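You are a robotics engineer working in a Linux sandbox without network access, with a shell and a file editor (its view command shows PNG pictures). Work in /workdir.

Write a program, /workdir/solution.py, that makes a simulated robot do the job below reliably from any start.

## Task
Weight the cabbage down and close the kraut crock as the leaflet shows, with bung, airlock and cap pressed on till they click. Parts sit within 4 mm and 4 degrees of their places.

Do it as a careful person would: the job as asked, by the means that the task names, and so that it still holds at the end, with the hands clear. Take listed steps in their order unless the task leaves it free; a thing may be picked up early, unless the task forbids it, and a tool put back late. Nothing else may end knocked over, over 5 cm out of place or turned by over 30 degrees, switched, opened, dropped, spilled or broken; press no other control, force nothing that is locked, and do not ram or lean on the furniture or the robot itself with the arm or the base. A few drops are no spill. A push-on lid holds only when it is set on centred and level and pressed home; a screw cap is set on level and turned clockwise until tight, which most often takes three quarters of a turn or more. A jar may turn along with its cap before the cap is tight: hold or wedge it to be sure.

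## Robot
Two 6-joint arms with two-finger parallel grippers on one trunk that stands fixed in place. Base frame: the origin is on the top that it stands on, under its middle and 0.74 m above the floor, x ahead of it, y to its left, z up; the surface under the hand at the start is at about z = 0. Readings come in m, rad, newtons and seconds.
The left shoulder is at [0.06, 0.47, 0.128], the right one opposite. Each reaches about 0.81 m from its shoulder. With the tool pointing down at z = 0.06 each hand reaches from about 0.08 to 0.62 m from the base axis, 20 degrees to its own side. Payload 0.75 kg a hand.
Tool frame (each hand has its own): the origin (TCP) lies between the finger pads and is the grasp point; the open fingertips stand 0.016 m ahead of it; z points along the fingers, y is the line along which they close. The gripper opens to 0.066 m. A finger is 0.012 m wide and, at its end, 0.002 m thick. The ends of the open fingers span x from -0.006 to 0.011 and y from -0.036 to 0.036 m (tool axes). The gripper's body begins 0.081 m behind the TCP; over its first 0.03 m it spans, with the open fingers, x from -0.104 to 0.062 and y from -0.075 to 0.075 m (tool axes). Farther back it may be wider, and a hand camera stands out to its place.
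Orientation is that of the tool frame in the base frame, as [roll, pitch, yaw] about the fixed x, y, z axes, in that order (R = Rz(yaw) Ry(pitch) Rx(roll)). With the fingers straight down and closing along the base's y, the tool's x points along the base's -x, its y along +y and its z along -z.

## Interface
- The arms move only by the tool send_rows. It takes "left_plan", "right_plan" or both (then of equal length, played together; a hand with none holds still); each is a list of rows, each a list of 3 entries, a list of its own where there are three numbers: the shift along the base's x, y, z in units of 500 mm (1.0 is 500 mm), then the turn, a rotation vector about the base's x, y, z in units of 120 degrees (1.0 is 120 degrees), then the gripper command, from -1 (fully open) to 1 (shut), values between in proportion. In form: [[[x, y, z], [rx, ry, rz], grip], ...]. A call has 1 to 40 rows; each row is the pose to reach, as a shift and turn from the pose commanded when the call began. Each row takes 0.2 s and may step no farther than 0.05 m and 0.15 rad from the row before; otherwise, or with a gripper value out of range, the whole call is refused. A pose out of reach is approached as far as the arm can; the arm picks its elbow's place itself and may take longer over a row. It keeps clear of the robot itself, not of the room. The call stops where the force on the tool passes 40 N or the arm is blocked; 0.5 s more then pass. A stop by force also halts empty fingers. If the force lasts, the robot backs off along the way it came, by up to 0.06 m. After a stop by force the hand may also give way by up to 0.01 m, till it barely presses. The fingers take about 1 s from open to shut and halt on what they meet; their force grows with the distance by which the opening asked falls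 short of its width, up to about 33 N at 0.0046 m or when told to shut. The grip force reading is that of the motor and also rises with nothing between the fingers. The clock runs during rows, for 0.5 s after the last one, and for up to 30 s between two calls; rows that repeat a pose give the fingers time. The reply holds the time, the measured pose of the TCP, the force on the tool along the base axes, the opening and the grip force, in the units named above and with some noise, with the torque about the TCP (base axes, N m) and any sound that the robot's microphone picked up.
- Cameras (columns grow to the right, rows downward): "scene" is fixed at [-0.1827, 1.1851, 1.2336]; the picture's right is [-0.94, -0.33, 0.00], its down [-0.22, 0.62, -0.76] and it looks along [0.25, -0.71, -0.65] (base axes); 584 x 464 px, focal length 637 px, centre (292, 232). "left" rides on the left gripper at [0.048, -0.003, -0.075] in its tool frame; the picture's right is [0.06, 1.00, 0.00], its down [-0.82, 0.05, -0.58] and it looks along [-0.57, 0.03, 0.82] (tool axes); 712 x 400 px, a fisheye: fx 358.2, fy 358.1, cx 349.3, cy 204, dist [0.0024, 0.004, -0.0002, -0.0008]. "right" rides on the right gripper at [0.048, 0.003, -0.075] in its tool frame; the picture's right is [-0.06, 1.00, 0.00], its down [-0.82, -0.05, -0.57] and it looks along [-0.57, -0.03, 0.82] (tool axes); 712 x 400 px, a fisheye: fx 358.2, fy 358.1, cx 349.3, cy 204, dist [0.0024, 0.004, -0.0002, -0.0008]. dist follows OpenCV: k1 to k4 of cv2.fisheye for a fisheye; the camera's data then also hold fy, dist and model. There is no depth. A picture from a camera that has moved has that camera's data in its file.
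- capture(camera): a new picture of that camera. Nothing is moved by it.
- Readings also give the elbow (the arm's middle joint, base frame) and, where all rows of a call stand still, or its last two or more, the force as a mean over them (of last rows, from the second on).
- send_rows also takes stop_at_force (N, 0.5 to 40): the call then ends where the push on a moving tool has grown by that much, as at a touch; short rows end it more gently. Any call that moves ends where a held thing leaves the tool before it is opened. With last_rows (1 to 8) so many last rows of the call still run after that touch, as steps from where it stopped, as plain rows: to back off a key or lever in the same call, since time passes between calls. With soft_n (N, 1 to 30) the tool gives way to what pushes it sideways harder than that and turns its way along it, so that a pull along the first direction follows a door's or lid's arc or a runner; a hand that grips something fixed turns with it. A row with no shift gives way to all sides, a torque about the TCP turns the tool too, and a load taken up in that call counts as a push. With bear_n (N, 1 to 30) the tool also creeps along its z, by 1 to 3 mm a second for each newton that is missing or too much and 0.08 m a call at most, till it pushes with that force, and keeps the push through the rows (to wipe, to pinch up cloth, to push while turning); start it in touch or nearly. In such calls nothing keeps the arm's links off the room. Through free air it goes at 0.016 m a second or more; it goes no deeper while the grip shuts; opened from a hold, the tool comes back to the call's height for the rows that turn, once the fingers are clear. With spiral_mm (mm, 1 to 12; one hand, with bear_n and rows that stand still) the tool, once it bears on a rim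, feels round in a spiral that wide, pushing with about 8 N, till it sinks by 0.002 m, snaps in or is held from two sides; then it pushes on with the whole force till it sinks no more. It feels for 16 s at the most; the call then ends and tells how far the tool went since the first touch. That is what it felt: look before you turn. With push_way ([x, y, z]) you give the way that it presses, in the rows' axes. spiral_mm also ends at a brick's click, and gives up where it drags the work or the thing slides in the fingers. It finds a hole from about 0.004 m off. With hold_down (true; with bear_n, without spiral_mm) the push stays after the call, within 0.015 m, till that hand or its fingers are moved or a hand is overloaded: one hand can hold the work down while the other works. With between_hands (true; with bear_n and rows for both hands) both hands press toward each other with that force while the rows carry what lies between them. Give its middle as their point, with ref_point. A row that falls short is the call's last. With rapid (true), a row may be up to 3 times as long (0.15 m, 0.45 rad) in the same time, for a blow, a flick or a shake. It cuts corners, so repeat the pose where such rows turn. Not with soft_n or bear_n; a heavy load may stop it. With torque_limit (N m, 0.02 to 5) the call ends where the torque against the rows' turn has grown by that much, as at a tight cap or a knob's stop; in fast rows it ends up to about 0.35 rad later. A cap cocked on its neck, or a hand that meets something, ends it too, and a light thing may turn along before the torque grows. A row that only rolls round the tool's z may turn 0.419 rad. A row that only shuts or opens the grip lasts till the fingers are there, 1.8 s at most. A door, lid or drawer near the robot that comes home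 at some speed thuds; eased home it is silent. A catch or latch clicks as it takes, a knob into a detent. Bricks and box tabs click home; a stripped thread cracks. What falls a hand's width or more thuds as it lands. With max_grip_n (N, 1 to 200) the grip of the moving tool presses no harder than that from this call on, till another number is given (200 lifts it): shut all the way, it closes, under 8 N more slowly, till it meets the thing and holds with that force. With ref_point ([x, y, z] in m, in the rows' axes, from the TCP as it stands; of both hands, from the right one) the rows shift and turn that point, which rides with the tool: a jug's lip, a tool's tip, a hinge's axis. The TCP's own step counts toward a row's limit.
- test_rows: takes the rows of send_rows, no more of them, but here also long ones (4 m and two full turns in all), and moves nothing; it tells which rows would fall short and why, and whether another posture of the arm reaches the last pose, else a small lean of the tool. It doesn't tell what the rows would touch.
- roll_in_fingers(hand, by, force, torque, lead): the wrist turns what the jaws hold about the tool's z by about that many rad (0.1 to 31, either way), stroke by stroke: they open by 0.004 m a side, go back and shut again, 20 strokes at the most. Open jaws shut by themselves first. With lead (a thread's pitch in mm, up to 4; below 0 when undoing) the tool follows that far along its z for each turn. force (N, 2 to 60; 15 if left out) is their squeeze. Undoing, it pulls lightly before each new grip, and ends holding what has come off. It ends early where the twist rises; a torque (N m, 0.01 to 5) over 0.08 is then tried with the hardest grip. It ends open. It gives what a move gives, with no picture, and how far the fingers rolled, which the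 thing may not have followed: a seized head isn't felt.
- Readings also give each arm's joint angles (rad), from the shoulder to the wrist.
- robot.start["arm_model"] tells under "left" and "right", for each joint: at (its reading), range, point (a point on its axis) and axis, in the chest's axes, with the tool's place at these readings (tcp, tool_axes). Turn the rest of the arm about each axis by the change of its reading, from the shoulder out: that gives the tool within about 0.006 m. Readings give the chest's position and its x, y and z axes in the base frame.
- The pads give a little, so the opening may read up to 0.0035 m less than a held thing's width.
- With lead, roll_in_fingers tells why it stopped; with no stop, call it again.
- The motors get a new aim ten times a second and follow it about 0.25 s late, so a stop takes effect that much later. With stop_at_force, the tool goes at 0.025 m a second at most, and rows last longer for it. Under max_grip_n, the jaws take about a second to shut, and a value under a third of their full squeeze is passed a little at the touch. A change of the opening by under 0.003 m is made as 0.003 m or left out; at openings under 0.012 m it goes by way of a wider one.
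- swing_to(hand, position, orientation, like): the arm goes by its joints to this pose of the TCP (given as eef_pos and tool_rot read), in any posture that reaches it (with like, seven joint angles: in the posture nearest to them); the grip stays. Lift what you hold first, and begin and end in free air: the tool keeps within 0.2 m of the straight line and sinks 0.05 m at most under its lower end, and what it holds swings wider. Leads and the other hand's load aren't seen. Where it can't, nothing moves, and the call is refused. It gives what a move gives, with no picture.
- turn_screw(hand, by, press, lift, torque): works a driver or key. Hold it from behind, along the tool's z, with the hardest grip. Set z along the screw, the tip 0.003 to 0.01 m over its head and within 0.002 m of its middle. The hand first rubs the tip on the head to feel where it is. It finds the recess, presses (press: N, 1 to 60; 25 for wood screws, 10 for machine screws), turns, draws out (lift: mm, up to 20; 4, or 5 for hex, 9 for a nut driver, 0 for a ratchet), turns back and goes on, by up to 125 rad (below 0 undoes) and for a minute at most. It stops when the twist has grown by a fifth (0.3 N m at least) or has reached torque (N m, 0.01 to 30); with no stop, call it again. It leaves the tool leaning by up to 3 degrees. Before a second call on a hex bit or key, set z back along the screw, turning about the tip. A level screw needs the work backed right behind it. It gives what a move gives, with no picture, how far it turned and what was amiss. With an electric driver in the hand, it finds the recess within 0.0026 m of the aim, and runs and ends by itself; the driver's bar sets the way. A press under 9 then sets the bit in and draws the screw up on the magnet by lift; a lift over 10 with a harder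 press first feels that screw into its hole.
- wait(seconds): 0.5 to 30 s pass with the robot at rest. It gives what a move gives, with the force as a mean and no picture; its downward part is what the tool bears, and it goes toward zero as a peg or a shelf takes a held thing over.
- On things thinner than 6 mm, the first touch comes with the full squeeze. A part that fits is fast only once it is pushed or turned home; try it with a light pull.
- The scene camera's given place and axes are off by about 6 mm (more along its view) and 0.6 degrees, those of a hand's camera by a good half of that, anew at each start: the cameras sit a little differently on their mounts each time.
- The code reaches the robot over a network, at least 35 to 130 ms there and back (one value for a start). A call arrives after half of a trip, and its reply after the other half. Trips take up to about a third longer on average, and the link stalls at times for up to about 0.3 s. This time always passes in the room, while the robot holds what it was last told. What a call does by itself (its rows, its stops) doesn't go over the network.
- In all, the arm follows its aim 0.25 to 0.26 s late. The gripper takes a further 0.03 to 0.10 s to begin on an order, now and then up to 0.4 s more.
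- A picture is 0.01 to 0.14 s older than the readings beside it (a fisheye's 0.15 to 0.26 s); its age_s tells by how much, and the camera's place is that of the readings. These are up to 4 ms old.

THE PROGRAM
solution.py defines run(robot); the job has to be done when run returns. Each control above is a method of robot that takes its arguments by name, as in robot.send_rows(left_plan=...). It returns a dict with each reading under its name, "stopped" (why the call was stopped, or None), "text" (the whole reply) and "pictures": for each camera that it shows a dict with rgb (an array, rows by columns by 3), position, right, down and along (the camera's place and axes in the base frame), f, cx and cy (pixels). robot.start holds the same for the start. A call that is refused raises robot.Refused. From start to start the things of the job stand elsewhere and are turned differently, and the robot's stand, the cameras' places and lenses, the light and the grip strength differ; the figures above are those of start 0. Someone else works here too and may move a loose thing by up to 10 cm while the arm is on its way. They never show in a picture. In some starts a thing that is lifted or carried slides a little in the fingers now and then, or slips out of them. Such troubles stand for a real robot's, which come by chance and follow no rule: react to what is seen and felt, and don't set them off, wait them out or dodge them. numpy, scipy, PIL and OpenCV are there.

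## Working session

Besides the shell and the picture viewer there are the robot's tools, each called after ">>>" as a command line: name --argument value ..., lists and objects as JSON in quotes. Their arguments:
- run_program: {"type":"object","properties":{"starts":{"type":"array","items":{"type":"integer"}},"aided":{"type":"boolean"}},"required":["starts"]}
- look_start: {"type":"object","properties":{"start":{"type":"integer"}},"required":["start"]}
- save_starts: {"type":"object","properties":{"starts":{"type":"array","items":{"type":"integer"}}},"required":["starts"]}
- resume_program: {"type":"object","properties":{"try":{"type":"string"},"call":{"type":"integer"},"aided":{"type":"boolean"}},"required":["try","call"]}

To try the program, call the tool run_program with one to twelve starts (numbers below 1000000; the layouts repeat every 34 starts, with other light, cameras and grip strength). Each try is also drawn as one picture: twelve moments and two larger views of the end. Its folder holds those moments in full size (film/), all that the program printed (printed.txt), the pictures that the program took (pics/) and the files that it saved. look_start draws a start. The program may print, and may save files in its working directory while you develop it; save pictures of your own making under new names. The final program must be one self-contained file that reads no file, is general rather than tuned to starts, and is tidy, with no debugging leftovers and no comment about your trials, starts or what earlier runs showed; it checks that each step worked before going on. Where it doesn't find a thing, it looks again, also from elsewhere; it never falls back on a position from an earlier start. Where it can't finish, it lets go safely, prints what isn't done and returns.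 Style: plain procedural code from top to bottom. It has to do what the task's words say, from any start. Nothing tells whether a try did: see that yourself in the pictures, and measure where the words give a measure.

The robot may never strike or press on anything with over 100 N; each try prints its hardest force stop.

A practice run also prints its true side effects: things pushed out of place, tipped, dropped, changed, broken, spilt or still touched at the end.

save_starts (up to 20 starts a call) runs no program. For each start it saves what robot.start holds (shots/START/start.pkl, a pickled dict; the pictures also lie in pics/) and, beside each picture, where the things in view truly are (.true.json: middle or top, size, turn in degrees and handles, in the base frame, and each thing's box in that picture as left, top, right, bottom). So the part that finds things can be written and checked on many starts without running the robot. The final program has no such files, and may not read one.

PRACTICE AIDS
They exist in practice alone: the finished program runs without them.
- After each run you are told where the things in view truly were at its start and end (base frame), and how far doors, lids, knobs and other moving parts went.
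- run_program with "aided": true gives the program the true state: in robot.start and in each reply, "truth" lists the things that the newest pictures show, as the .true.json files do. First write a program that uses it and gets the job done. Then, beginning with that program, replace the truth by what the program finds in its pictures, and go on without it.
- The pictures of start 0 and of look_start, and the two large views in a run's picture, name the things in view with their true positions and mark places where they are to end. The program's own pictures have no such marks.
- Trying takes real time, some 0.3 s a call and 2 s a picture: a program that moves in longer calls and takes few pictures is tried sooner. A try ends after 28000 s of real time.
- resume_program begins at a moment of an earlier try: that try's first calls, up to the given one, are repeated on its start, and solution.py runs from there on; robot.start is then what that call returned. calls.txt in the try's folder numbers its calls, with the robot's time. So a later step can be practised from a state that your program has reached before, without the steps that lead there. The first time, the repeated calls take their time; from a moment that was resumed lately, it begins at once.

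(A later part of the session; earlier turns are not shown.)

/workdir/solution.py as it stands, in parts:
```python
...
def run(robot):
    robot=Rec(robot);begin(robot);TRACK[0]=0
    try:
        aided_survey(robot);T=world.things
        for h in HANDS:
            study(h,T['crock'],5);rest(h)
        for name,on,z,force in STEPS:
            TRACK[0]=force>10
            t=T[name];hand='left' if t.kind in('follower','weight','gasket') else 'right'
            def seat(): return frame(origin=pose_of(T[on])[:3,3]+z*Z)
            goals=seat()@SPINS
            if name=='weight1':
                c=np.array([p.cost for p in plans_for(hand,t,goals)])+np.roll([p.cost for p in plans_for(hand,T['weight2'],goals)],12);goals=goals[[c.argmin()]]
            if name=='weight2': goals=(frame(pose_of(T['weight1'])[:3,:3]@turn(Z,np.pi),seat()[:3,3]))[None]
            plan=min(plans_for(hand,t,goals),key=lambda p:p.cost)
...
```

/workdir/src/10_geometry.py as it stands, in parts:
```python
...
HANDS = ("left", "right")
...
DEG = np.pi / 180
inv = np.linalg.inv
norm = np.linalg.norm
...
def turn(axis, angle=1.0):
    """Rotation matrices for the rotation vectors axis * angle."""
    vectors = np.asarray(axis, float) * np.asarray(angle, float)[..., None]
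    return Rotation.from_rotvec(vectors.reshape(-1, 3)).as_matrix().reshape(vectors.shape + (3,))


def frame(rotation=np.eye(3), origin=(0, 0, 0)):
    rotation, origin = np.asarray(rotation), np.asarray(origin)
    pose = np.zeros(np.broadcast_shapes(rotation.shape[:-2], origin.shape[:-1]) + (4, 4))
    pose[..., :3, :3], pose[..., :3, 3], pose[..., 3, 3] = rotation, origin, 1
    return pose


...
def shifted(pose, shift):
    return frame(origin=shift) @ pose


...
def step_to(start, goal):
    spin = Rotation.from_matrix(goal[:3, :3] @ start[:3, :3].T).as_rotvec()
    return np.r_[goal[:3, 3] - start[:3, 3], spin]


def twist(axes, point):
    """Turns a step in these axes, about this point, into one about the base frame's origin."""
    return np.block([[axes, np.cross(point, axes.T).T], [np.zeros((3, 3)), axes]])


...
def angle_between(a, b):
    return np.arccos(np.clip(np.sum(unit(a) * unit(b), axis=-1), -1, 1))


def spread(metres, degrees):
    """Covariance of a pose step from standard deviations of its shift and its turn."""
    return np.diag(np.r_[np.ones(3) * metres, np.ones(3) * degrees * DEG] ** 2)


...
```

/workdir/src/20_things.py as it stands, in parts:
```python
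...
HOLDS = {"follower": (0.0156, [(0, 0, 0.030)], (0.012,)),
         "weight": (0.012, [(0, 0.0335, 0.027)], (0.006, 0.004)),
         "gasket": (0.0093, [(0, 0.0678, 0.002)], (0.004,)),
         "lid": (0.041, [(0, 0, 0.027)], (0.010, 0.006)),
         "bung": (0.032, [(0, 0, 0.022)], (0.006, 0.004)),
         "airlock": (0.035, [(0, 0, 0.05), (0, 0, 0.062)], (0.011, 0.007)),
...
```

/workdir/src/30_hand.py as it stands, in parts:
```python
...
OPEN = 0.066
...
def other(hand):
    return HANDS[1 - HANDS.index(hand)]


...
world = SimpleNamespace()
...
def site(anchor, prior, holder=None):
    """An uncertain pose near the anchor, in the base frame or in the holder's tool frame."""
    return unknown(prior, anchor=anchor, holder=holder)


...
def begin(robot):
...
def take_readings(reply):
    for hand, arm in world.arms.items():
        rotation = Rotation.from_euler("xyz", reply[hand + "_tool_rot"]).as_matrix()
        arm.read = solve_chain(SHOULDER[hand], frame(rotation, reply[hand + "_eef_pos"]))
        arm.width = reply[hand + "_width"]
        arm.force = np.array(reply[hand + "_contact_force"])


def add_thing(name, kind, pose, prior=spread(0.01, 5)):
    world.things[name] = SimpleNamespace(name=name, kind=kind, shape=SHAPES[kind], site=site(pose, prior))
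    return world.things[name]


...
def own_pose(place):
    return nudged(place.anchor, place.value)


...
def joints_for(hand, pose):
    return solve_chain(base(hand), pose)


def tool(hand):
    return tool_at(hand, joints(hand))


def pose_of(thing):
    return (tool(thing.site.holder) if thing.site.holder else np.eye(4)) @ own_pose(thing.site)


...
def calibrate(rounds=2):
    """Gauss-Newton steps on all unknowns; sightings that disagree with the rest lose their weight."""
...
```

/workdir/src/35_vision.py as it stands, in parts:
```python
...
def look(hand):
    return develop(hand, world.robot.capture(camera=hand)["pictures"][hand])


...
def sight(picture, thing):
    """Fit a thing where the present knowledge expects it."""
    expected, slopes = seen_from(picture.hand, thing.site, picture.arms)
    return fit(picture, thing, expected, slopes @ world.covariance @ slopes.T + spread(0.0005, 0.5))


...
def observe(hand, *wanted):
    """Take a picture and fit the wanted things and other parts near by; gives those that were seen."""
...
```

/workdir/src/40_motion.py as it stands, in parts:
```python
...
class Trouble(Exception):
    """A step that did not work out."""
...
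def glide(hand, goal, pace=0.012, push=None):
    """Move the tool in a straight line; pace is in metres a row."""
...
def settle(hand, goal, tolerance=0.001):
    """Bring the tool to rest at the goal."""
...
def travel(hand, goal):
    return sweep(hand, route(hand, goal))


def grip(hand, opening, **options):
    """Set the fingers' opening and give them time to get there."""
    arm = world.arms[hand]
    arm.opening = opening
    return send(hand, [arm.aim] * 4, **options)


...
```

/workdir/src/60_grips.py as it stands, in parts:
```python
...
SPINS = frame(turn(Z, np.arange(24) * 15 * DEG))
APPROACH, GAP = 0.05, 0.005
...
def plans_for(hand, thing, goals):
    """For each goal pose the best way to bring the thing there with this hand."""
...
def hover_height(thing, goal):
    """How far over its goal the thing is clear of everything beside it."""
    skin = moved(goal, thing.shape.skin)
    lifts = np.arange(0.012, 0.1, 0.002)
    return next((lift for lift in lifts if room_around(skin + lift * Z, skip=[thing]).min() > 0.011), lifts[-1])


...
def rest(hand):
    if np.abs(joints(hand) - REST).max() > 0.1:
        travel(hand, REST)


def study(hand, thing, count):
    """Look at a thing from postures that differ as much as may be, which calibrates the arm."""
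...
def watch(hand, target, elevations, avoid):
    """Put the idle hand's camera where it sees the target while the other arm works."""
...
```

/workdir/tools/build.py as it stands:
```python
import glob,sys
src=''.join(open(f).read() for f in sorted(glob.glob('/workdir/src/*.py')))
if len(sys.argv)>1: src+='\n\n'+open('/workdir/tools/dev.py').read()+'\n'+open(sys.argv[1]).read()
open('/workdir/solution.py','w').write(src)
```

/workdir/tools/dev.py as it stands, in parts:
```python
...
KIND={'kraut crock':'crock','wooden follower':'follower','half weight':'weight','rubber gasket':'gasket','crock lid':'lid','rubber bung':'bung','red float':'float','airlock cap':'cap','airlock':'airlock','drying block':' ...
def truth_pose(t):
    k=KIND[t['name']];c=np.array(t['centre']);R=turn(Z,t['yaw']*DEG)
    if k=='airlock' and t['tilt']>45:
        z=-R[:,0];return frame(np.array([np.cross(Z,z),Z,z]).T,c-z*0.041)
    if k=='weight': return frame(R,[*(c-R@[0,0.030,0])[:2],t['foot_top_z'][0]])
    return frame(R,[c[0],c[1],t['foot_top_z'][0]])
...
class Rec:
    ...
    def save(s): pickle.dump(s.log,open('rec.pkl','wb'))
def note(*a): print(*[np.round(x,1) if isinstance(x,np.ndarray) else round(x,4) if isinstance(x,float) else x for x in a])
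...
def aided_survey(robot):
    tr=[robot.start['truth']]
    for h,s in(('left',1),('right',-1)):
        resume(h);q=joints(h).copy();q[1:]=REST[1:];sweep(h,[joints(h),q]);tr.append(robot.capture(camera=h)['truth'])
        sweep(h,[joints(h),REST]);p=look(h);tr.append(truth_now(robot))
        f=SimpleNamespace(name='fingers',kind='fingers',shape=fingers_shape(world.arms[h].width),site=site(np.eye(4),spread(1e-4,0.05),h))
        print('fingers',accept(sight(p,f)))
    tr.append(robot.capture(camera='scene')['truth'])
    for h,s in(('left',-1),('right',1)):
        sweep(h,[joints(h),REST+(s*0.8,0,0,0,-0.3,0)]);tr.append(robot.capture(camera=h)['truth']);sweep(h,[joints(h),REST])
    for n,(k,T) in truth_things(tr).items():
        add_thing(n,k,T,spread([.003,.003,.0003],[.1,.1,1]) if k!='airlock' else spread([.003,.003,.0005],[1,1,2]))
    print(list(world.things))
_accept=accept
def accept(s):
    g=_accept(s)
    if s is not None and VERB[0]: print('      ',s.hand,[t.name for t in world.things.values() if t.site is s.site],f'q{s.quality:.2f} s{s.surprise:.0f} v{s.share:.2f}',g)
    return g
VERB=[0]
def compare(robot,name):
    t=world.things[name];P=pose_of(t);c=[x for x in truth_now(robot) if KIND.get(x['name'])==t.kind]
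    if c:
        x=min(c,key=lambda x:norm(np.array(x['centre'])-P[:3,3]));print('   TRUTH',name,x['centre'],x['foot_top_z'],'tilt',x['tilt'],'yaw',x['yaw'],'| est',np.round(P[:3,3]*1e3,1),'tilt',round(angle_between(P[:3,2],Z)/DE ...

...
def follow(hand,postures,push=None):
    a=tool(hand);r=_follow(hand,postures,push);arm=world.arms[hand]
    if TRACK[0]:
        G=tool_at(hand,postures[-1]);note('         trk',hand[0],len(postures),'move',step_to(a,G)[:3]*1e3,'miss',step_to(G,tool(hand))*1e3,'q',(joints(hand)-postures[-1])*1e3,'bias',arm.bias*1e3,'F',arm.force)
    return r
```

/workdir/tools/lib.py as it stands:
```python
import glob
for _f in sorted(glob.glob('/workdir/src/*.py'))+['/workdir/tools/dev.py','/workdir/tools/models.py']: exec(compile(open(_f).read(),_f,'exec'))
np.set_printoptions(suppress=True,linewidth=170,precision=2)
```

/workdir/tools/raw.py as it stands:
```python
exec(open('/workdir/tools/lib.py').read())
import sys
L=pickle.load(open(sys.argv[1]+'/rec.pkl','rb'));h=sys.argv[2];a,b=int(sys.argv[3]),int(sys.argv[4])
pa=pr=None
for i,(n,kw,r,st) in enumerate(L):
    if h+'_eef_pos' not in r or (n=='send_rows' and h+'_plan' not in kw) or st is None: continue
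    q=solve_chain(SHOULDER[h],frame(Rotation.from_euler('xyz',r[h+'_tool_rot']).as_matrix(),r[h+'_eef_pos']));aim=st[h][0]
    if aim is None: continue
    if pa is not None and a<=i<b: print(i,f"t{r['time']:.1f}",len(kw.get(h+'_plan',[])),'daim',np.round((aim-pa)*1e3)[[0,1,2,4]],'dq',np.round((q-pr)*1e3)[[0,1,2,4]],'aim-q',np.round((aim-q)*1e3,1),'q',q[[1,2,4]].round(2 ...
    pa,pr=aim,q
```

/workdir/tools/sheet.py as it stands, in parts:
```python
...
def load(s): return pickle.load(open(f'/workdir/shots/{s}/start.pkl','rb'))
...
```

```bash
cd /workdir && head -3 runs/014_start18/printed.txt; grep -E "^==|lean|gripped|press|aligned" runs/014_start18/printed.txt | cut -c1-170; python - <<'E'
import pickle,numpy as np
L=pickle.load(open('/workdir/runs/014_start18/rec.pkl','rb'))
for n,kw,r,_ in L[-8:]:
    if 'time' in r: print(n,r['time'],r.get('right_eef_pos'),r.get('right_width'),r.get('right_grasp_force'),r.get('right_contact_force'),r['stopped'],[l for l in r['text'].split('\n') if not l.startswith(('left','right','chest','time'))],[(t['centre'],t['tilt']) for t in r.get('truth',[]) if t['name']=='crock lid'])
E
ls runs/014_start18/pics | tail -6
```

```text
fingers True
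fingers True
["left arm's base", "right arm's base", 'trunk', 'crock', 'follower', 'weight1', 'weight2', 'gasket', 'lid', 'float', 'bung', 'airlock', 'cap', 'cabbage1', 'salt box', 'cabbage2', 'tamper', 'block']
== follower cost 2.9
lean 22.4927 22.5 xz 0.3827 lift 0.062 [-1.1  0.3  2.  -0.5  0.7 -1.9] [-1.2  0.6  1.1 -0.3  1.1 -2.4]
gripped follower 0.0148 [-0.1  0.8 -0.3 -0.7  2.1  2.1]
aligned [-0.8  0.3 52.2  4.4  3.1 -2.5]
  press 0 [-0.8  0.6  3.2  1.7  0.9  1.2] [-6.8 15.9 -2.9] 0.0148 []
  press 0 [-0.2  0.5  2.5  1.7  0.8  1.2] [-2.8  7.3  0.7] 0.0148 []
  press 3.5 [ 0.3 -0.2  0.7 -2.4 -1.5  2.8] [ 1.4 -3.3  7.8] 0.0148 []
  press 3.5 [ 0.3 -0.2  0.7 -2.4 -1.5  2.8] [-0.4  1.2  8.1] 0.0148 []
== weight1 cost 3.5
lean 15.0 15.0 xz -0.2588 lift 0.056 [-0.7  0.1  2.1  0.3  0.8 -1.2] [-1.3  0.7  1.   0.   1.3 -0.2]
gripped weight1 0.0126 [ 0.1  1.   0.4 -0.1 -0.7 -2.4]
aligned [ 1.3  0.9 46.6  2.5 -2.   1.4]
  press 0 [-3.3  4.2 16.2 27.5 10.8  0.8] [-5.2 18.6 -7.1] 0.0126 []
  press 0 [-0.9  2.  10.1 14.5 10.  -0.5] [  3.3 -12.4   4.1] 0.0126 []
  press 0 [1.4 0.6 5.8 4.1 6.2 6.4] [  5.4 -13.9   6.4] 0.0126 []
  press 0 [ 1.   0.8  1.5  2.   8.4 10.6] [  4.4 -12.4   7.3] 0.0126 []
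  press 0 [ 1.7  0.3 -0.4 -1.6  6.7 10.6] [  5.3 -13.    6.5] 0.0126 []
  press 0 [ 1.7  0.2 -1.6 -3.   5.  13. ] [  3.7 -10.7   8.2] 0.0126 []
  press 0 [ 2.  -0.1 -2.3 -7.5  2.8 13. ] [0.1 4.4 5.5] 0.0126 []
  press 3.5 [ 1.8  0.  -2.3 -5.7  3.7 11. ] [ 0.7  0.8 11.1] 0.0126 []
== weight2 cost 3.5
lean 22.5 22.2719 xz -0.379 lift 0.054 [-1.1 -0.1  2.4 -0.5  0.9  2. ] [-1.4  0.7  1.   0.2  1.1 -0.5]
gripped weight2 0.0126 [-0.3 -0.4 -0.3 -0.8 -1.5 -0.5]
aligned [ 0.8  0.3 43.   2.6 -2.  -0.7]
  press 0 [-0.7  0.2  5.7 -5.8 -0.8  1.7] [-2.4 13.  -5.7] 0.0126 []
  press 3.5 [-0.8  0.5  5.5 -3.   2.6 -0. ] [-1.6  8.2 -2.2] 0.0126 []
== gasket cost 3.5
lean 0.0033 0.0001 xz -0.0 lift 0.012 [-0.9  0.6  1.4 -0.   1.2 -1.4] [-1.3  0.6  0.9 -0.   1.6 -1.5]
gripped gasket 0.007 [ 0.7 -0.6  2.3 -1.  -4.   2.4]
aligned [ 0.1  0.4  1.5  4.2 -0.8  0.8]
== lid cost 2.1
lean 15.0 15.0 xz 0.2588 lift 0.018 [ 0.8 -0.1  2.5  0.1  1.1  0.2] [1.  0.1 1.8 0.3 1.2 2. ]
gripped lid 0.0418 [-1.1 -0.6 -0.7  0.9  1.   2.9]
send_rows 440.0 [0.1876, -0.3167, 0.0575] 0.0511 0.2 [1.7, 0.3, 5.4] None [] [([0.183, -0.332, 0.019], 0)]
send_rows 441.2 [0.1839, -0.3194, 0.043] 0.0511 0.0 [1.6, 0.9, 4.6] None [] [([0.183, -0.332, 0.019], 0)]
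send_rows 442.4 [0.1816, -0.3206, 0.0333] 0.0511 0.0 [0.7, 0.8, 5.8] None [] [([0.183, -0.332, 0.019], 0)]
send_rows 444.0 [0.1806, -0.3204, 0.0328] 0.0418 27.1 [-2.3, -5.3, 9.1] None [] [([0.183, -0.332, 0.019], 0)]
send_rows 445.6 [0.1789, -0.321, 0.0621] 0.0422 0.1 [-0.3, 0.8, -8.2] None [] [([0.182, -0.332, 0.019], 0)]
send_rows 447.5 [0.1794, -0.3211, 0.0638] 0.0 19.8 [-1.0, -0.4, 0.6] stopped in row 1 (right hand): the held thing left the tool; the commanded pose is now the measured one ['stopped in row 1 (right hand): the held thing left the tool; the commanded pose is now the measured one'] [([0.182, -0.332, 0.019], 0)]
swing_to 448.3 [0.1793, -0.3212, 0.0639] 0.0 19.9 [0.3, -1.1, -2.6] None [] [([0.182, -0.332, 0.019], 0)]
227_right.json
227_right.png
231_right.json
231_right.png
238_right.json
238_right.png
```

```bash
cd /workdir && python tools/raw.py runs/014_start18 left 88 125
```

```text
89 t262.0 21 daim [ 452. -606. 1177. -358.] dq [ 447. -613. 1164. -359.] aim-q [  5.8 -22.9  -1.7   4.    0.3   9.5] q [0.02 2.07 0.95]
91 t263.9 5 daim [ 15.  71.  23. -76.] dq [ 17.  54.  20. -74.] aim-q [ 3.9 -5.7  1.4  5.6 -1.7 -0.6] q [0.07 2.09 0.88]
92 t265.3 4 daim [ 10.  34.  16. -49.] dq [ 14.  30.  19. -51.] aim-q [-0.4 -0.9 -2.6  6.   0.6 -9.5] q [0.1  2.11 0.83]
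93 t266.5 3 daim [  5.  26.   7. -31.] dq [  4.  23.  11. -34.] aim-q [ 0.2  2.  -6.6  5.1  3.3 -9. ] q [0.12 2.12 0.79]
94 t268.1 4 daim [0. 0. 0. 0.] dq [ 0.  3. -1.  2.] aim-q [ 0.  -1.1 -5.7  5.1  1.6 -7.8] q [0.12 2.12 0.79]
95 t269.7 5 daim [  2. -77. -48. 101.] dq [  1. -51. -38. 102.] aim-q [  0.9 -27.7 -15.6   4.8   0.6  -3. ] q [0.07 2.08 0.9 ]
97 t277.8 34 daim [ -529.   640. -1385.   607.] dq [ -531.   619. -1373.   607.] aim-q [  2.   -6.2 -27.4   0.6   0.6   3.5] q [0.69 0.71 1.5 ]
98 t278.8 2 daim [  5.  -3.  30. -27.] dq [  5.  -0.   9. -18.] aim-q [ 2.1 -8.6 -6.2 -0.2 -8.8  2.9] q [0.69 0.71 1.49]
101 t280.8 3 daim [ -36.  -98.  174. -151.] dq [ -33.  -65.  179. -156.] aim-q [ -0.3 -40.9 -11.8   2.9  -3.8  -0.9] q [0.63 0.89 1.33]
102 t281.8 2 daim [  3.  -7.  18. -17.] dq [  0.  -0.   7. -14.] aim-q [  2.4 -46.9  -0.6   5.7  -6.7  -2.8] q [0.63 0.9  1.32]
103 t282.8 2 daim [ 2. -6.  3. -1.] dq [ 1. -4.  4. -1.] aim-q [  3.5 -48.2  -1.4   6.6  -6.6  -2.1] q [0.62 0.9  1.31]
104 t283.9 2 daim [ 1. -4.  2. -0.] dq [  3. -12.  12.  -5.] aim-q [  1.6 -40.1 -10.9   3.7  -2.5   1.6] q [0.61 0.92 1.31]
105 t284.9 2 daim [ -3.   3. -10.   5.] dq [ 0. -1. -0.  3.] aim-q [ -1.8 -36.6 -20.5   2.1  -0.2   4. ] q [0.61 0.92 1.31]
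106 t285.9 2 daim [-2.  5. -2.  0.] dq [-0.  0. -1. -1.] aim-q [ -3.2 -31.7 -21.1  -0.6   1.1   2.1] q [0.61 0.91 1.31]
107 t286.9 2 daim [-1.  3. -1.  1.] dq [-0.  1. -2.  2.] aim-q [ -3.7 -29.1 -20.3  -1.6   0.1   1.8] q [0.61 0.91 1.31]
108 t288.1 3 daim [ -1.  -3.  47. -43.] dq [ -2.  -4.  33. -39.] aim-q [ -2.2 -27.9  -5.7  -3.9  -3.8  -0.4] q [0.61 0.94 1.27]
109 t289.4 3 daim [  1.   7.  38. -36.] dq [ -2.  -7.  22. -29.] aim-q [  0.3 -14.1  10.9  -4.3 -10.9   1. ] q [0.6  0.97 1.25]
110 t291.0 5 daim [  3.   8.  40. -38.] dq [  1. -16.  35. -42.] aim-q [ 2.2 10.4 15.9 -2.5 -6.2 -3.4] q [0.58 1.   1.2 ]
111 t292.8 6 daim [  1.  15.  37. -34.] dq [  1.  -7.  32. -36.] aim-q [ 2.  31.6 20.4 -5.2 -3.8  1.3] q [0.58 1.03 1.17]
112 t294.0 3 daim [  0.   3. -85.  95.] dq [ -3.  43. -42.  88.] aim-q [  4.9  -9.  -21.9  -2.5   3.3   6.1] q [0.62 0.99 1.25]
113 t295.2 3 daim [ -0. -13.  57. -57.] dq [  5.   1.  21. -35.] aim-q [  0.4 -23.1  14.    6.  -17.9  -4.4] q [0.62 1.01 1.22]
114 t296.4 3 daim [ -2.   2.  17. -19.] dq [  2.  -1.  18. -27.] aim-q [ -4.1 -20.6  13.    3.6  -9.1   1.4] q [0.62 1.03 1.19]
115 t297.6 3 daim [ -3.   2.  11. -13.] dq [ -0.  -1.  17. -16.] aim-q [ -6.8 -17.7   7.6   4.8  -5.7   6.1] q [0.62 1.05 1.17]
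116 t298.8 3 daim [ -0.   2.  11. -13.] dq [  1.   0.   7. -11.] aim-q [ -7.5 -15.9  11.7   4.5  -7.5   7.1] q [0.62 1.05 1.16]
117 t300.0 3 daim [-0.  1.  5. -6.] dq [-1. -1.  6. -6.] aim-q [ -6.6 -14.   10.6   2.1  -6.8  10.9] q [0.62 1.06 1.16]
118 t301.2 3 daim [-0.  6.  3. -4.] dq [  0.  -3.   8. -10.] aim-q [-6.7 -5.   5.3  0.9 -0.  12.1] q [0.62 1.07 1.15]
119 t302.4 3 daim [-0. 15. -1.  4.] dq [ 0.  1. -2.  3.] aim-q [-6.8  8.9  6.3  1.3  0.7  8.9] q [0.62 1.07 1.15]
121 t303.8 2 daim [ 4. -8. -2. -2.] dq [ 1. -0.  1. -1.] aim-q [-4.   1.4  3.1  2.5 -0.2  3.1] q [0.62 1.07 1.15]
122 t305.4 4 daim [0. 0. 0. 0.] dq [ 2.  0.  2. -4.] aim-q [-5.8  1.4  1.5  1.8  3.6 -1.7] q [0.62 1.07 1.15]
123 t307.6 8 daim [   4.  -15. -174.  176.] dq [  -2.    1. -162.  182.] aim-q [  0.6 -14.6  -9.9   2.9  -2.4  -2.7] q [0.62 0.91 1.33]
124 t309.9 4 daim [0. 0. 0. 0.] dq [ 0. -0. -4. -3.] aim-q [  0.1 -14.3  -5.6   3.9   0.4  -3.4] q [0.62 0.9  1.32]
```

```bash
cd /workdir && cat exp/stair.py; cat tools/sag.py | head -40; ls runs/009_start6 runs/010_start18 runs/011_start6 | head -30
```

```text
def run(robot):
    robot=world.robot=Rec(robot)
    for h in HANDS: world.arms[h]=SimpleNamespace(offsets=np.zeros(6),opening=OPEN)
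    take_readings(robot.start)
    for a in world.arms.values(): a.aim=a.read.copy()
    try:
        h='right';arm=world.arms[h]
        def swing(T):
            r=robot.swing_to(hand=h,position=T[:3,3].tolist(),orientation=Rotation.from_matrix(T[:3,:3]).as_euler('xyz').tolist());take_readings(r);arm.aim=joints_for(h,T);return r
        for k,T in enumerate([frame(turn(Z,1.1)@turn(Y,np.pi-0.5),(0.25,-0.05,0.3)),frame(turn(Z,0.3)@turn(Y,np.pi)@turn(Z,1.0),(0.35,-0.38,0.18))]):
            r=swing(T)
            if k==0: print(r['text'])
            a0=arm.aim.copy()
            for s in list(range(0,12))+list(range(12,-12,-1))+list(range(-12,1)):
                r=send(h,[a0+s*0.0025]*2)
            for s in (1,-1,1,-1):
                r=send(h,[a0+s*0.06]*2+list(a0+s*0.06*np.linspace(1,0,8)[:,None])+[a0]*2)
            r=robot.wait(seconds=3)
        arm.opening=0
        T=tool_at(h,arm.aim)
        send(h,[joints_for(h,shifted(T,-Z*d)) for d in np.linspace(0,0.13,12)])
        T=tool_at(h,arm.aim)
        for d in np.arange(0.01,0.11,0.003):
            r=send(h,[joints_for(h,shifted(T,-Z*d))]*3)
            if r['stopped']: print(r['text']);break
        send(h,[joints_for(h,shifted(tool_at(h,arm.aim),Z*d)) for d in np.linspace(0,0.1,8)])
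    finally: robot.save()
exec(open('/workdir/tools/lib.py').read())
import sys
from scipy.optimize import least_squares
def rd(r,h): return joints_for(h,frame(Rotation.from_euler('xyz',r[h+'_tool_rot']).as_matrix(),r[h+'_eef_pos']))
def grav(h,q):
    T,ax,pt=chain(h,q);P=[pt[2],pt[3],pt[3]+0.1*T[:3,2],pt[3]+0.1*T[:3,2]-0.1*T[:3,0]]
    G=np.array([np.cross(ax,p-pt)[:,2] for p in P]);G[0,2:]=0;G[1,3:]=0;G[3]-=G[2];return G
for f in sys.argv[1:]:
  L=pickle.load(open(f,'rb'))
  for h in HANDS:
    rows=[];prev=rd(L[0][2],h);pa=prev
    for i,(n,kw,r,st) in enumerate(L[1:],1):
        if n!='send_rows' or h+'_plan' not in kw: continue
        if 'reach' in r['text']: break
        q=rd(r,h);aim=st[h][0];pl=kw[h+'_plan'];T0=tool_at(h,pa)
        Q=np.array([joints_for(h,nudged(T0,np.r_[np.array(a)*.5,np.array(b)*120*DEG])) for a,b,_ in pl]);pa=aim
        if len(pl)>3 and pl[-1]==pl[-2]:
            s=np.zeros(6)
            for j in range(6):
                d=Q[-1,j]-Q[:,j];k=np.nonzero(abs(d)>0.03)[0]
                if len(k): s[j]=np.sign(d[k[-1]])
            rows.append((q,aim,s,grav(h,q),np.array(r[h+'_contact_force'])))
    q,aim,s,G,F=map(np.array,zip(*rows));TA=tool_at(h,aim)
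    def err(x): return joints_for(h,frame(TA[:,:3,:3]@turn(x[3:]),TA[:,:3,3]+x[:3]))-q
    def res(x,pr=False):
        e=err(x);o=[]
        for j in range(6):
            m=s[:,j]!=0;A=np.c_[s[:,j],G[:,:,j]][m];c=np.linalg.lstsq(A,e[m,j],rcond=1e-6)[0];o.append(e[m,j]-A@c)
            if pr: print('  j',j,'dead',(c[0]*1e3).round(1),'grav',(c[1:]*1e3).round(1),'res',(o[-1].std()*1e3).round(2))
        return np.concatenate(o)
    o=least_squares(res,np.zeros(6),x_scale=1e-3);T0=tool_at(h,rd(L[0][2],h))
    print(f,h,len(q),(o.x*1e3).round(1),'cmd0',((T0[:3,3]+o.x[:3])*1e3).round(1),Rotation.from_matrix(T0[:3,:3]@turn(o.x[3:])).as_euler('xyz').round(4).tolist());res(o.x,True)
    pickle.dump((q,err(o.x),s,G,F),open(f'/tmp/sag_{f[-10:-8]}_{h}.pkl','wb'))
runs/009_start6:
calls.txt
film
film.png
pics
printed.txt
rec.pkl
solution.py

runs/010_start18:
calls.txt
film
film.png
pics
printed.txt
sc.pkl
solution.py

runs/011_start6:
calls.txt
film
film.png
pics
printed.txt
rec.pkl
solution.py
```

```bash
cd /workdir && python - <<'E'
import pickle,numpy as np
L=pickle.load(open('/workdir/runs/014_start18/rec.pkl','rb'))
for i in range(97,126):
    n,kw,r,_=L[i]
    print(i,n,r.get('left_eef_pos'),r.get('left_width'),r.get('left_grasp_force'),r.get('left_contact_force'),[(t['name'][:6],t['centre'],t['tilt']) for t in r.get('truth',[]) if t['name'] in('half weight','wooden follower') and t['centre'][2]>.05], list(r.get('pictures',{})))
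E
sed -n '/== weight1/,/== weight2/p' runs/014_start18/printed.txt | grep -v press| cut -c1-150
```

```text
97 send_rows [0.2511, -0.078, 0.1786] 0.0126 27.1 [-7.7, 21.6, -9.5] [('wooden', [0.223, -0.098, 0.092], 0), ('half w', [0.246, -0.081, 0.155], 1)] []
98 send_rows [0.2545, -0.0791, 0.1765] 0.0126 26.9 [0.8, -4.0, 3.4] [('wooden', [0.223, -0.098, 0.092], 0), ('half w', [0.25, -0.082, 0.153], 1)] []
99 capture None None None None [('wooden', [0.223, -0.098, 0.092], 0), ('half w', [0.25, -0.082, 0.152], 1)] ['left']
100 capture None None None None [('wooden', [0.223, -0.098, 0.092], 0), ('half w', [0.25, -0.082, 0.152], 1)] ['right']
101 send_rows [0.2512, -0.0794, 0.1614] 0.0126 26.4 [7.7, -25.6, 1.9] [('wooden', [0.223, -0.098, 0.092], 0), ('half w', [0.248, -0.083, 0.137], 5)] []
102 send_rows [0.251, -0.081, 0.1599] 0.0126 27.2 [7.8, -26.4, 0.9] [('wooden', [0.223, -0.098, 0.092], 0), ('half w', [0.248, -0.084, 0.136], 5)] []
103 send_rows [0.2514, -0.0801, 0.1609] 0.0126 27.1 [5.6, -19.1, -1.9] [('wooden', [0.223, -0.098, 0.092], 0), ('half w', [0.248, -0.084, 0.137], 5)] []
104 send_rows [0.253, -0.0779, 0.1642] 0.0126 27.5 [5.7, -21.1, 0.1] [('wooden', [0.223, -0.098, 0.092], 0), ('half w', [0.25, -0.082, 0.14], 5)] []
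105 send_rows [0.2529, -0.0774, 0.1645] 0.0126 26.5 [0.7, -0.9, -8.0] [('wooden', [0.223, -0.098, 0.092], 0), ('half w', [0.25, -0.081, 0.14], 5)] []
106 send_rows [0.253, -0.0778, 0.165] 0.0126 26.8 [-0.4, 0.0, -6.4] [('wooden', [0.223, -0.098, 0.092], 0), ('half w', [0.25, -0.081, 0.141], 5)] []
107 send_rows [0.253, -0.0779, 0.1654] 0.0126 26.9 [3.1, -7.0, -2.7] [('wooden', [0.223, -0.098, 0.092], 0), ('half w', [0.25, -0.081, 0.141], 5)] []
108 send_rows [0.2525, -0.0797, 0.1584] 0.0126 27.1 [7.2, -19.1, 4.9] [('wooden', [0.223, -0.098, 0.092], 0), ('half w', [0.25, -0.084, 0.134], 6)] []
109 send_rows [0.2518, -0.0814, 0.1565] 0.0126 26.7 [2.7, -10.9, 11.4] [('wooden', [0.223, -0.098, 0.092], 0), ('half w', [0.25, -0.085, 0.132], 9)] []
110 send_rows [0.252, -0.0823, 0.156] 0.0126 27.0 [0.6, -2.5, 19.0] [('wooden', [0.223, -0.099, 0.091], 0), ('half w', [0.25, -0.087, 0.132], 10)] []
111 send_rows [0.2534, -0.0823, 0.1506] 0.0141 26.5 [-2.1, 1.8, 25.3] [('wooden', [0.223, -0.1, 0.091], 0), ('half w', [0.25, -0.087, 0.129], 13)] []
112 send_rows [0.2488, -0.0759, 0.1351] 0.0126 26.5 [-5.2, 18.6, -7.1] [('wooden', [0.222, -0.101, 0.092], 0), ('half w', [0.246, -0.079, 0.113], 14)] []
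113 send_rows [0.2511, -0.0776, 0.1288] 0.0126 27.0 [3.3, -12.4, 4.1] [('wooden', [0.222, -0.101, 0.092], 0), ('half w', [0.248, -0.081, 0.107], 13)] []
114 send_rows [0.2531, -0.0785, 0.1244] 0.0126 27.1 [5.4, -13.9, 6.4] [('wooden', [0.222, -0.101, 0.092], 0), ('half w', [0.25, -0.082, 0.102], 8)] []
115 send_rows [0.2527, -0.0781, 0.12] 0.0126 27.2 [4.4, -12.4, 7.3] [('wooden', [0.222, -0.101, 0.092], 0), ('half w', [0.25, -0.081, 0.098], 4)] []
116 send_rows [0.2533, -0.0785, 0.1181] 0.0126 26.8 [5.3, -13.0, 6.5] [('wooden', [0.222, -0.101, 0.092], 0), ('half w', [0.25, -0.081, 0.096], 2)] []
117 send_rows [0.2532, -0.0785, 0.1169] 0.0126 27.2 [3.7, -10.7, 8.2] [('wooden', [0.221, -0.1, 0.092], 0), ('half w', [0.25, -0.081, 0.095], 2)] []
118 send_rows [0.2534, -0.0786, 0.1162] 0.0126 27.0 [0.1, 4.4, 5.5] [('wooden', [0.222, -0.1, 0.091], 0), ('half w', [0.25, -0.081, 0.094], 1)] []
119 send_rows [0.2533, -0.0786, 0.1162] 0.0126 26.7 [0.7, 0.8, 11.1] [('wooden', [0.221, -0.1, 0.091], 0), ('half w', [0.25, -0.081, 0.094], 1)] []
120 capture None None None None [('wooden', [0.221, -0.1, 0.091], 0), ('half w', [0.25, -0.081, 0.094], 1)] ['right']
121 send_rows [0.2534, -0.0785, 0.1161] 0.0126 27.0 [-1.8, 6.6, 5.0] [('wooden', [0.221, -0.1, 0.091], 0), ('half w', [0.25, -0.081, 0.094], 1)] []
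122 send_rows [0.2546, -0.0785, 0.1158] 0.0192 0.0 [-0.2, 1.7, 6.5] [('wooden', [0.221, -0.101, 0.091], 0), ('half w', [0.249, -0.083, 0.093], 0)] []
123 send_rows [0.2517, -0.077, 0.1625] 0.0196 0.1 [-5.2, 14.3, -5.7] [('wooden', [0.221, -0.101, 0.092], 0), ('half w', [0.249, -0.083, 0.094], 0)] []
124 send_rows [0.2521, -0.0782, 0.1643] 0.0659 0.0 [2.1, -4.7, 3.6] [('wooden', [0.221, -0.101, 0.092], 0), ('half w', [0.249, -0.083, 0.094], 0)] []
125 capture None None None None [('wooden', [0.221, -0.101, 0.092], 0), ('half w', [0.249, -0.083, 0.094], 0)] ['left']
== weight1 cost 3.5
lean 15.0 15.0 xz -0.2588 lift 0.056 [-0.7  0.1  2.1  0.3  0.8 -1.2] [-1.3  0.7  1.   0.   1.3 -0.2]
watch True
gripped weight1 0.0126 [ 0.1  1.   0.4 -0.1 -0.7 -2.4]
   TRUTH weight1 [0.354, 0.265, 0.042] [0.025, 0.059] tilt 1 yaw 18.0 | est [363.2 236.1  24.5] tilt 1.4
       left ['weight1'] q0.59 s4 v0.41 True
       left ['follower'] q0.75 s1 v0.16 True
       left ['gasket'] q0.82 s0 v0.65 True
       right ['weight1'] q0.31 s27 v0.83 False
       right ['follower'] q0.75 s1 v0.66 True
       right ['crock'] q0.64 s0 v0.66 True
       right ['bung'] q0.71 s2 v1.00 True
observer changed [-0.1  0.1  0.1 -0.1  0.1 -0.6]
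   TRUTH weight1 [0.25, -0.082, 0.152] [0.135, 0.169] tilt 1 yaw -58.0 | est [221.4 -96.2 136.2] tilt 5.3
aligned [ 1.3  0.9 46.6  2.5 -2.   1.4]
click False
   TRUTH weight1 [0.25, -0.081, 0.094] [0.077, 0.111] tilt 1 yaw -56.0 | est [225.  -97.1  75.4] tilt 0.6
       left ['weight1'] q0.57 s6 v0.64 True
       left ['gasket'] q0.84 s1 v0.63 True
       right ['weight1'] q0.67 s4 v0.73 True
       right ['crock'] q0.60 s1 v0.75 True
       right ['bung'] q0.72 s0 v1.00 True
   TRUTH weight1 [0.249, -0.083, 0.094] [0.077, 0.11] tilt 0 yaw -56.0 | est [223.9 -98.8  76.1] tilt 0.2
== weight2 cost 3.5
```

```bash
cd /workdir
cat > src/70_handling.py <<'E'


# ---------------------------------------------------------------- picking and placing

# How a part sits in the fingers, in the tool's axes: as it was gripped, or after sliding.
FIRM = spread((0.0007, 0.0004, 0.0007), (1, 1, 1.5))
SLID = spread((0.003, 0.0005, 0.004), (2.5, 8, 4))
STEP = 0.004


def resite(thing, pose, prior):
    """Start afresh on where a thing stands; what earlier sightings taught about the arms is kept."""
    thing.site = site(pose, prior)


def site_in_hand(hand, pose, prior):
    pivot = inv(twist(np.eye(3), pose[:3, 3])) @ twist(np.eye(3), 0.01 * Z)
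    return site(pose, pivot @ prior @ pivot.T, hand)


def is_holding(hand):
    arm = world.arms[hand]
    width = HOLDS[arm.load.kind][0]
    return arm.squeeze > 5 and 0.45 * width < arm.width < width + 0.005


def check_hold(hand):
    """Raise Trouble if the load has left the fingers."""
    if not is_holding(hand):
        grip(hand, 0)
    if not is_holding(hand):
        raise Trouble(f"the {world.arms[hand].load.name} is not in the fingers")


def gauge(hand, cameras, *beside):
    """Measure how the load sits in the fingers; it counts as having slid only if that fits clearly better."""
    thing, pictures = world.arms[hand].load, [look(camera) for camera in cameras]
    seen = [fixed for fixed in beside if [accept(sight(picture, fixed)) for picture in pictures].count(True)]
    before, kept, trials = own_pose(thing.site), len(world.sightings), []
    for prior, handicap in ((FIRM, 0), (SLID, 0.05)):
        thing.site = site_in_hand(hand, before, prior)
        for picture in pictures:
            accept(sight(picture, thing))
        score = sum(sighting.quality - handicap for sighting in world.sightings[kept:])
        trials.append((score, thing.site, world.sightings[kept:]))
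        note('    gauge', [(s.hand[0], round(s.quality, 2), round(s.surprise)) for s in world.sightings[kept:]], thing.site.value * 1e3)
        del world.sightings[kept:]
        calibrate(1)
    score, thing.site, sightings = max(trials, key=lambda trial: trial[0])
    world.sightings += sightings
    calibrate(2)
    return seen + [thing] * bool(sightings)


def pick(plan, thing):
    hand, arm = plan.hand, world.arms[plan.hand]
    in_thing = inv(pose_of(thing)) @ plan.pick
    arm.opening = OPEN
    travel(hand, joints_for(hand, plan.pick @ frame(origin=-APPROACH * Z)))
    if thing.name not in observe(hand, thing):
        raise Trouble(f"the {thing.name} is not where it was")
    goal = pose_of(thing) @ in_thing
    arm.opening = HOLDS[thing.kind][0] + 2 * GAP
    for back in (0.025, 0.01, 0):
        glide(hand, goal @ frame(origin=-back * Z))
    settle(hand, goal)
    grip(hand, 0)
    note('gripped', thing.name, arm.width, arm.squeeze, step_to(goal, tool(hand)) * 1e3)
    # The closing fingers bring the part to their middle.
    held = inv(tool(hand)) @ pose_of(thing)
    thing.site, arm.load = site_in_hand(hand, shifted(held, -(held @ in_thing)[1, 3] * Y), FIRM), thing
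    check_hold(hand)
    glide(hand, shifted(tool(hand), 0.03 * Z))
    check_hold(hand)


def align(thing, goal, lift):
    """The tool pose that brings the held thing to this height over the goal."""
    return shifted(goal, lift * Z) @ inv(own_pose(thing.site))


def lower(hand, goal, force, past):
    """Lower the load in short steps until it clicks, bears with this force or is that far past the goal."""
    arm, push = world.arms[hand], 0
    for _ in range(60):
        height = (pose_of(arm.load) - goal)[2, 3]
        if height < -past:
            break
        reply = follow(hand, [joints_for(hand, align(arm.load, goal, height - STEP * (1 if force < 10 else 0.5)))] * 2, push)
        stuck = height - (pose_of(arm.load) - goal)[2, 3] < 0.001
        note('  lower', push, step_to(goal, pose_of(arm.load)) * 1e3, arm.force, arm.width, [l for l in reply['text'].split('\n') if not l.startswith(('left','right','chest','time'))])
        if "click" in reply["text"]:
            return True
        if stuck and arm.force[2] > force + 5:
            break
        push = push + 3 if stuck else max(push - 2, 0)
    return False


def let_go(hand, lift):
    arm = world.arms[hand]
    thing = arm.load
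    glide(hand, tool(hand), push=0)
    pose = pose_of(thing)
    grip(hand, min(HOLDS[thing.kind][0] + 1.6 * GAP, OPEN))
    resite(thing, pose, spread(0.002, 2))
    arm.load = None
    glide(hand, shifted(tool(hand), lift * Z))
E
python - <<'E'
s=open('/workdir/src/30_hand.py').read()
s=s.replace('''        arm.width = reply[hand + "_width"]
''','''        arm.width, arm.squeeze = reply[hand + "_width"], reply[hand + "_grasp_force"]
''')
open('/workdir/src/30_hand.py','w').write(s)
s=open('/workdir/tools/dev.py').read()
s=s.replace("    print(list(world.things))\n","""    T=world.things
    if 'rest' not in T: add_thing('rest','rest',frame(pose_of(T['gasket'])[:3,:3],pose_of(T['gasket'])[:3,3]*(1,1,0)))
    print(list(world.things))
""")
s+='''
def aided_refind(robot,t):
    for h in HANDS:
        tr=[x for x in robot.capture(camera=h)['truth'] if KIND.get(x['name'])==t.kind]
        if tr:
            x=min(tr,key=lambda x:norm(np.array(x['centre'])-pose_of(t)[:3,3]));print('REFOUND',x);resite(t,truth_pose(x),spread(.002,1));return
'''
open('/workdir/tools/dev.py','w').write(s)
E
cat > exp/all1.py <<'E'
STEPS=[('follower','crock',0.070,4),('weight1','follower',0.007,4),('weight2','follower',0.007,4),('gasket','crock',0.137,0),('lid','crock',0.1193,4),('bung','lid',0.0225,28),('airlock','bung',0.001,28),('float','airlock',0.061,0),('cap','airlock',0.072,28)]
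def one(robot,name,on,z,force):
    T=world.things;t=T[name];hand='left' if t.kind in('follower','weight','gasket') else 'right'
    def seat(): return frame(origin=pose_of(T[on])[:3,3]+z*Z)
    goals=seat()@SPINS
    if name=='weight1':
        c=np.array([p.cost for p in plans_for(hand,t,goals)])+np.roll([p.cost for p in plans_for(hand,T['weight2'],goals)],12);goals=goals[[c.argmin()]]
    if name=='weight2': goals=(frame(turn(Z,np.pi+np.arctan2(*pose_of(T['weight1'])[1::-1,0])),seat()[:3,3]))[None]
    plan=min(plans_for(hand,t,goals),key=lambda p:p.cost)
    print('==',name,'cost',round(plan.cost,1))
    lift=hover_height(t,plan.goal);place=plan.place
    note('lean',angle_between(plan.pick[:3,2],-Z)/DEG,angle_between(place[:3,2],-Z)/DEG,'xz',place[2,0],'lift',lift,joints_for(hand,plan.pick),joints_for(hand,place))
    avoid=[joints_for(hand,P) for P in(plan.pick,place,shifted(place,lift*Z))]
    if t.kind in('follower','lid'): rest(hand)
    w=watch(other(hand),seat()[:3,3]+0.02*Z,(45,60) if t.kind in('follower','weight') else (15,35),avoid);print('watch',w)
    pick(plan,t);gauge(hand,[hand]);compare(robot,name)
    G=lambda:frame(plan.goal[:3,:3],seat()[:3,3])
    travel(hand,joints_for(hand,align(t,G(),lift+0.005)));check_hold(hand)
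    glide(hand,align(t,G(),lift))
    gauge(hand,[other(hand)]*w+[hand],T[on]);compare(robot,name)
    top=lift-0.007
    settle(hand,align(t,G(),top));note('aligned',step_to(G(),pose_of(t))*1e3)
    if force: print('click',lower(hand,G(),force,0.012))
    else: settle(hand,align(t,G(),0))
    if w: gauge(hand,[other(hand),hand],T[on]);compare(robot,name)
    let_go(hand,max(lift,0.03));grip(hand,OPEN);VERB[0]=1
    if name=='gasket': resite(t,shifted(pose_of(t),-0.0152*Z),spread(0.002,1))
    if name=='float': resite(t,shifted(pose_of(t),-0.025*Z),spread(0.005,2))
    observe(hand,t)
    if w: observe(other(hand),t)
    VERB[0]=0;compare(robot,name)
def run(robot):
    robot=Rec(robot);begin(robot)
    try:
        aided_survey(robot);T=world.things
        for h in HANDS:
            study(h,T['crock'],4);rest(h)
        for step in STEPS:
            for attempt in range(3):
                try: one(robot,*step);break
                except Trouble as e:
                    print('TROUBLE',e);t=T[step[0]]
                    for h,a in world.arms.items():
                        if a.load:
                            if is_holding(h): raise
                            resite(t,pose_of(t),spread(.01,5));a.load=None;glide(h,shifted(tool(h),0.03*Z));grip(h,OPEN)
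                    aided_refind(robot,t)
        for h in HANDS: rest(h)
    finally: robot.save()
E
python tools/build.py exp/all1.py
```

```text
(no output)
```

>>> run_program --starts '[18]' --aided true

```text
start 18: the program crashed; ended at 740 s after 420 calls; force stops 1, the hardest at 40 N; side effects: kraut cap is still touched; picture: runs/015_start18/film.png
truly, at the start (base frame, m): kraut crock middle [0.222, -0.098, 0.066], turned 0.0 degrees; wooden follower middle [0.176, 0.063, 0.022], turned 3.0 degrees; half weight middle [0.357, 0.263, 0.017], turned 18.0 degrees; half weight middle [0.096, 0.213, 0.017], turned 19.0 degrees; rubber gasket middle [0.41, 0.03, 0.018], turned -88.0 degrees; crock lid middle [0.183, -0.332, 0.019], turned -179.0 degrees; red float middle [0.37, -0.441, 0.017], turned -175.0 degrees; rubber bung middle [0.405, -0.182, 0.014], turned 176.0 degrees; airlock middle [0.32, -0.514, 0.018], turned -114.0 degrees; airlock cap middle [0.459, -0.431, 0.007], turned 104.0 degrees; cabbage middle [0.3, 0.465, 0.068], turned -70.0 degrees; pickling salt box middle [0.3, -0.65, 0.055], turned -98.0 degrees; cabbage middle [0.5, 0.445, 0.068], turned 50.0 degrees; kraut tamper middle [0.48, -0.62, 0.127], turned -90.0 degrees; drying block middle [0.405, -0.265, 0.015], turned -90.0 degrees
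truly, at the end (base frame, m): kraut crock middle [0.222, -0.098, 0.066], turned 0.0 degrees; rubber gasket middle [0.223, -0.098, 0.124], turned -122.0 degrees; crock lid middle [0.222, -0.098, 0.138], turned 91.0 degrees; red float middle [0.222, -0.099, 0.207], turned 31.0 degrees; rubber bung middle [0.222, -0.098, 0.156], turned -91.0 degrees; airlock middle [0.222, -0.098, 0.189], turned -50.0 degrees; airlock cap middle [0.222, -0.098, 0.227], turned -15.0 degrees; ring rest middle [0.41, 0.03, 0.008], turned -88.0 degrees; drying block middle [0.405, -0.265, 0.015], turned -90.0 degrees; leaflet middle [0.621, -0.195, 0.133], turned -91.0 degrees
  lower 6 [ 0.3  0.1  1.3  6.2 -4.1  1.6] [-0.3 -0.1  7. ] 0.0407 []
  lower 9 [ 0.3  0.1  1.2  5.6 -3.3  1.6] [-0.5 -2.4  7.9] 0.0407 []
  lower 12 [ 0.2  0.1  1.2  3.4 -3.6  1.6] [ 2.7  4.  15.6] 0.0407 []
  lower 15 [-0.2  0.1  0.7  5.1 -2.5  1.7] [-1.3 -2.3 12.9] 0.0407 []
  lower 18 [-0.  -0.2 -0.   1.7 -1.1  1.8] [ 1.3  4.7 18.6] 0.0407 ['heard: snap']
  lower 21 [-0.1 -0.1 -0.1  1.7 -1.1  1.8] [-0.9 -0.4 19.4] 0.0407 []
  lower 24 [-0.1  0.  -0.1  1.7 -1.1  1.8] [ 2.7  3.6 25.1] 0.0407 []
  lower 27 [-0.1 -0.  -0.2  4.5 -1.6  1.9] [ 0.7  2.8 27.1] 0.0407 []
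  lower 30 [-0.1  0.1 -0.2  4.5 -1.6  2.9] [ 0.8  2.2 26.7] 0.0407 []
  lower 33 [-0.1  0.1 -0.3  4.5 -1.6  2.9] [ 0.1 -1.4 26.5] 0.0407 []
  lower 36 [-0.2  0.1 -0.3  3.4 -3.7  1.9] [-0.4 -1.6 28.2] 0.0407 []
  lower 39 [-0.2  0.1 -0.4  3.4 -3.7  1.9] [-2.5 -3.9 24.8] 0.0407 []
  lower 42 [-0.1  0.1 -0.5  3.4 -3.6  1.9] [-0.4  1.1 33. ] 0.0407 []
  lower 45 [-0.1  0.3 -0.8  3.4 -3.7  1.9] [-4.4 -7.7 27. ] 0.0407 []
  lower 48 [ 0.   0.3 -0.8  2.6 -4.2  1.9] [-3.2 -4.7 31.8] 0.0407 []
TROUBLE the right arm was stopped: stopped in row 3 (right hand): the force on the tool passed its limit at 40 N (the readings are from after the stop); the commanded pose is now the measured one
Traceback (most recent call last):
  File "solution.py", line 1208, in run
    try: one(robot,*step);break
         ~~~^^^^^^^^^^^^^
  File "solution.py", line 1191, in one
    if force: print('click',lower(hand,G(),force,0.012))
                            ~~~~~^^^^^^^^^^^^^^^^^^^^^^
  File "solution.py", line 1077, in lower
    reply = follow(hand, [joints_for(hand, align(arm.load, goal, height - STEP * (1 if force < 10 else 0.5)))] * 2, push)
  File "solution.py", line 1158, in follow
    a=tool(hand);r=_follow(hand,postures,push);arm=world.arms[hand]
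                   ~~~~~~~^^^^^^^^^^^^^^^^^^^^
  File "solution.py", line 755, in follow
    reply = send(hand, aims + aims[-1:])
  File "solution.py", line 733, in send
    raise Trouble(f"the {hand} arm was stopped: {reply['stopped'] or 'out of reach'}")
<run_path>.Trouble: the right arm was stopped: stopped in row 3 (right hand): the force on the tool passed its limit at 40 N (the readings are from after the stop); the commanded pose is now the measured one
```

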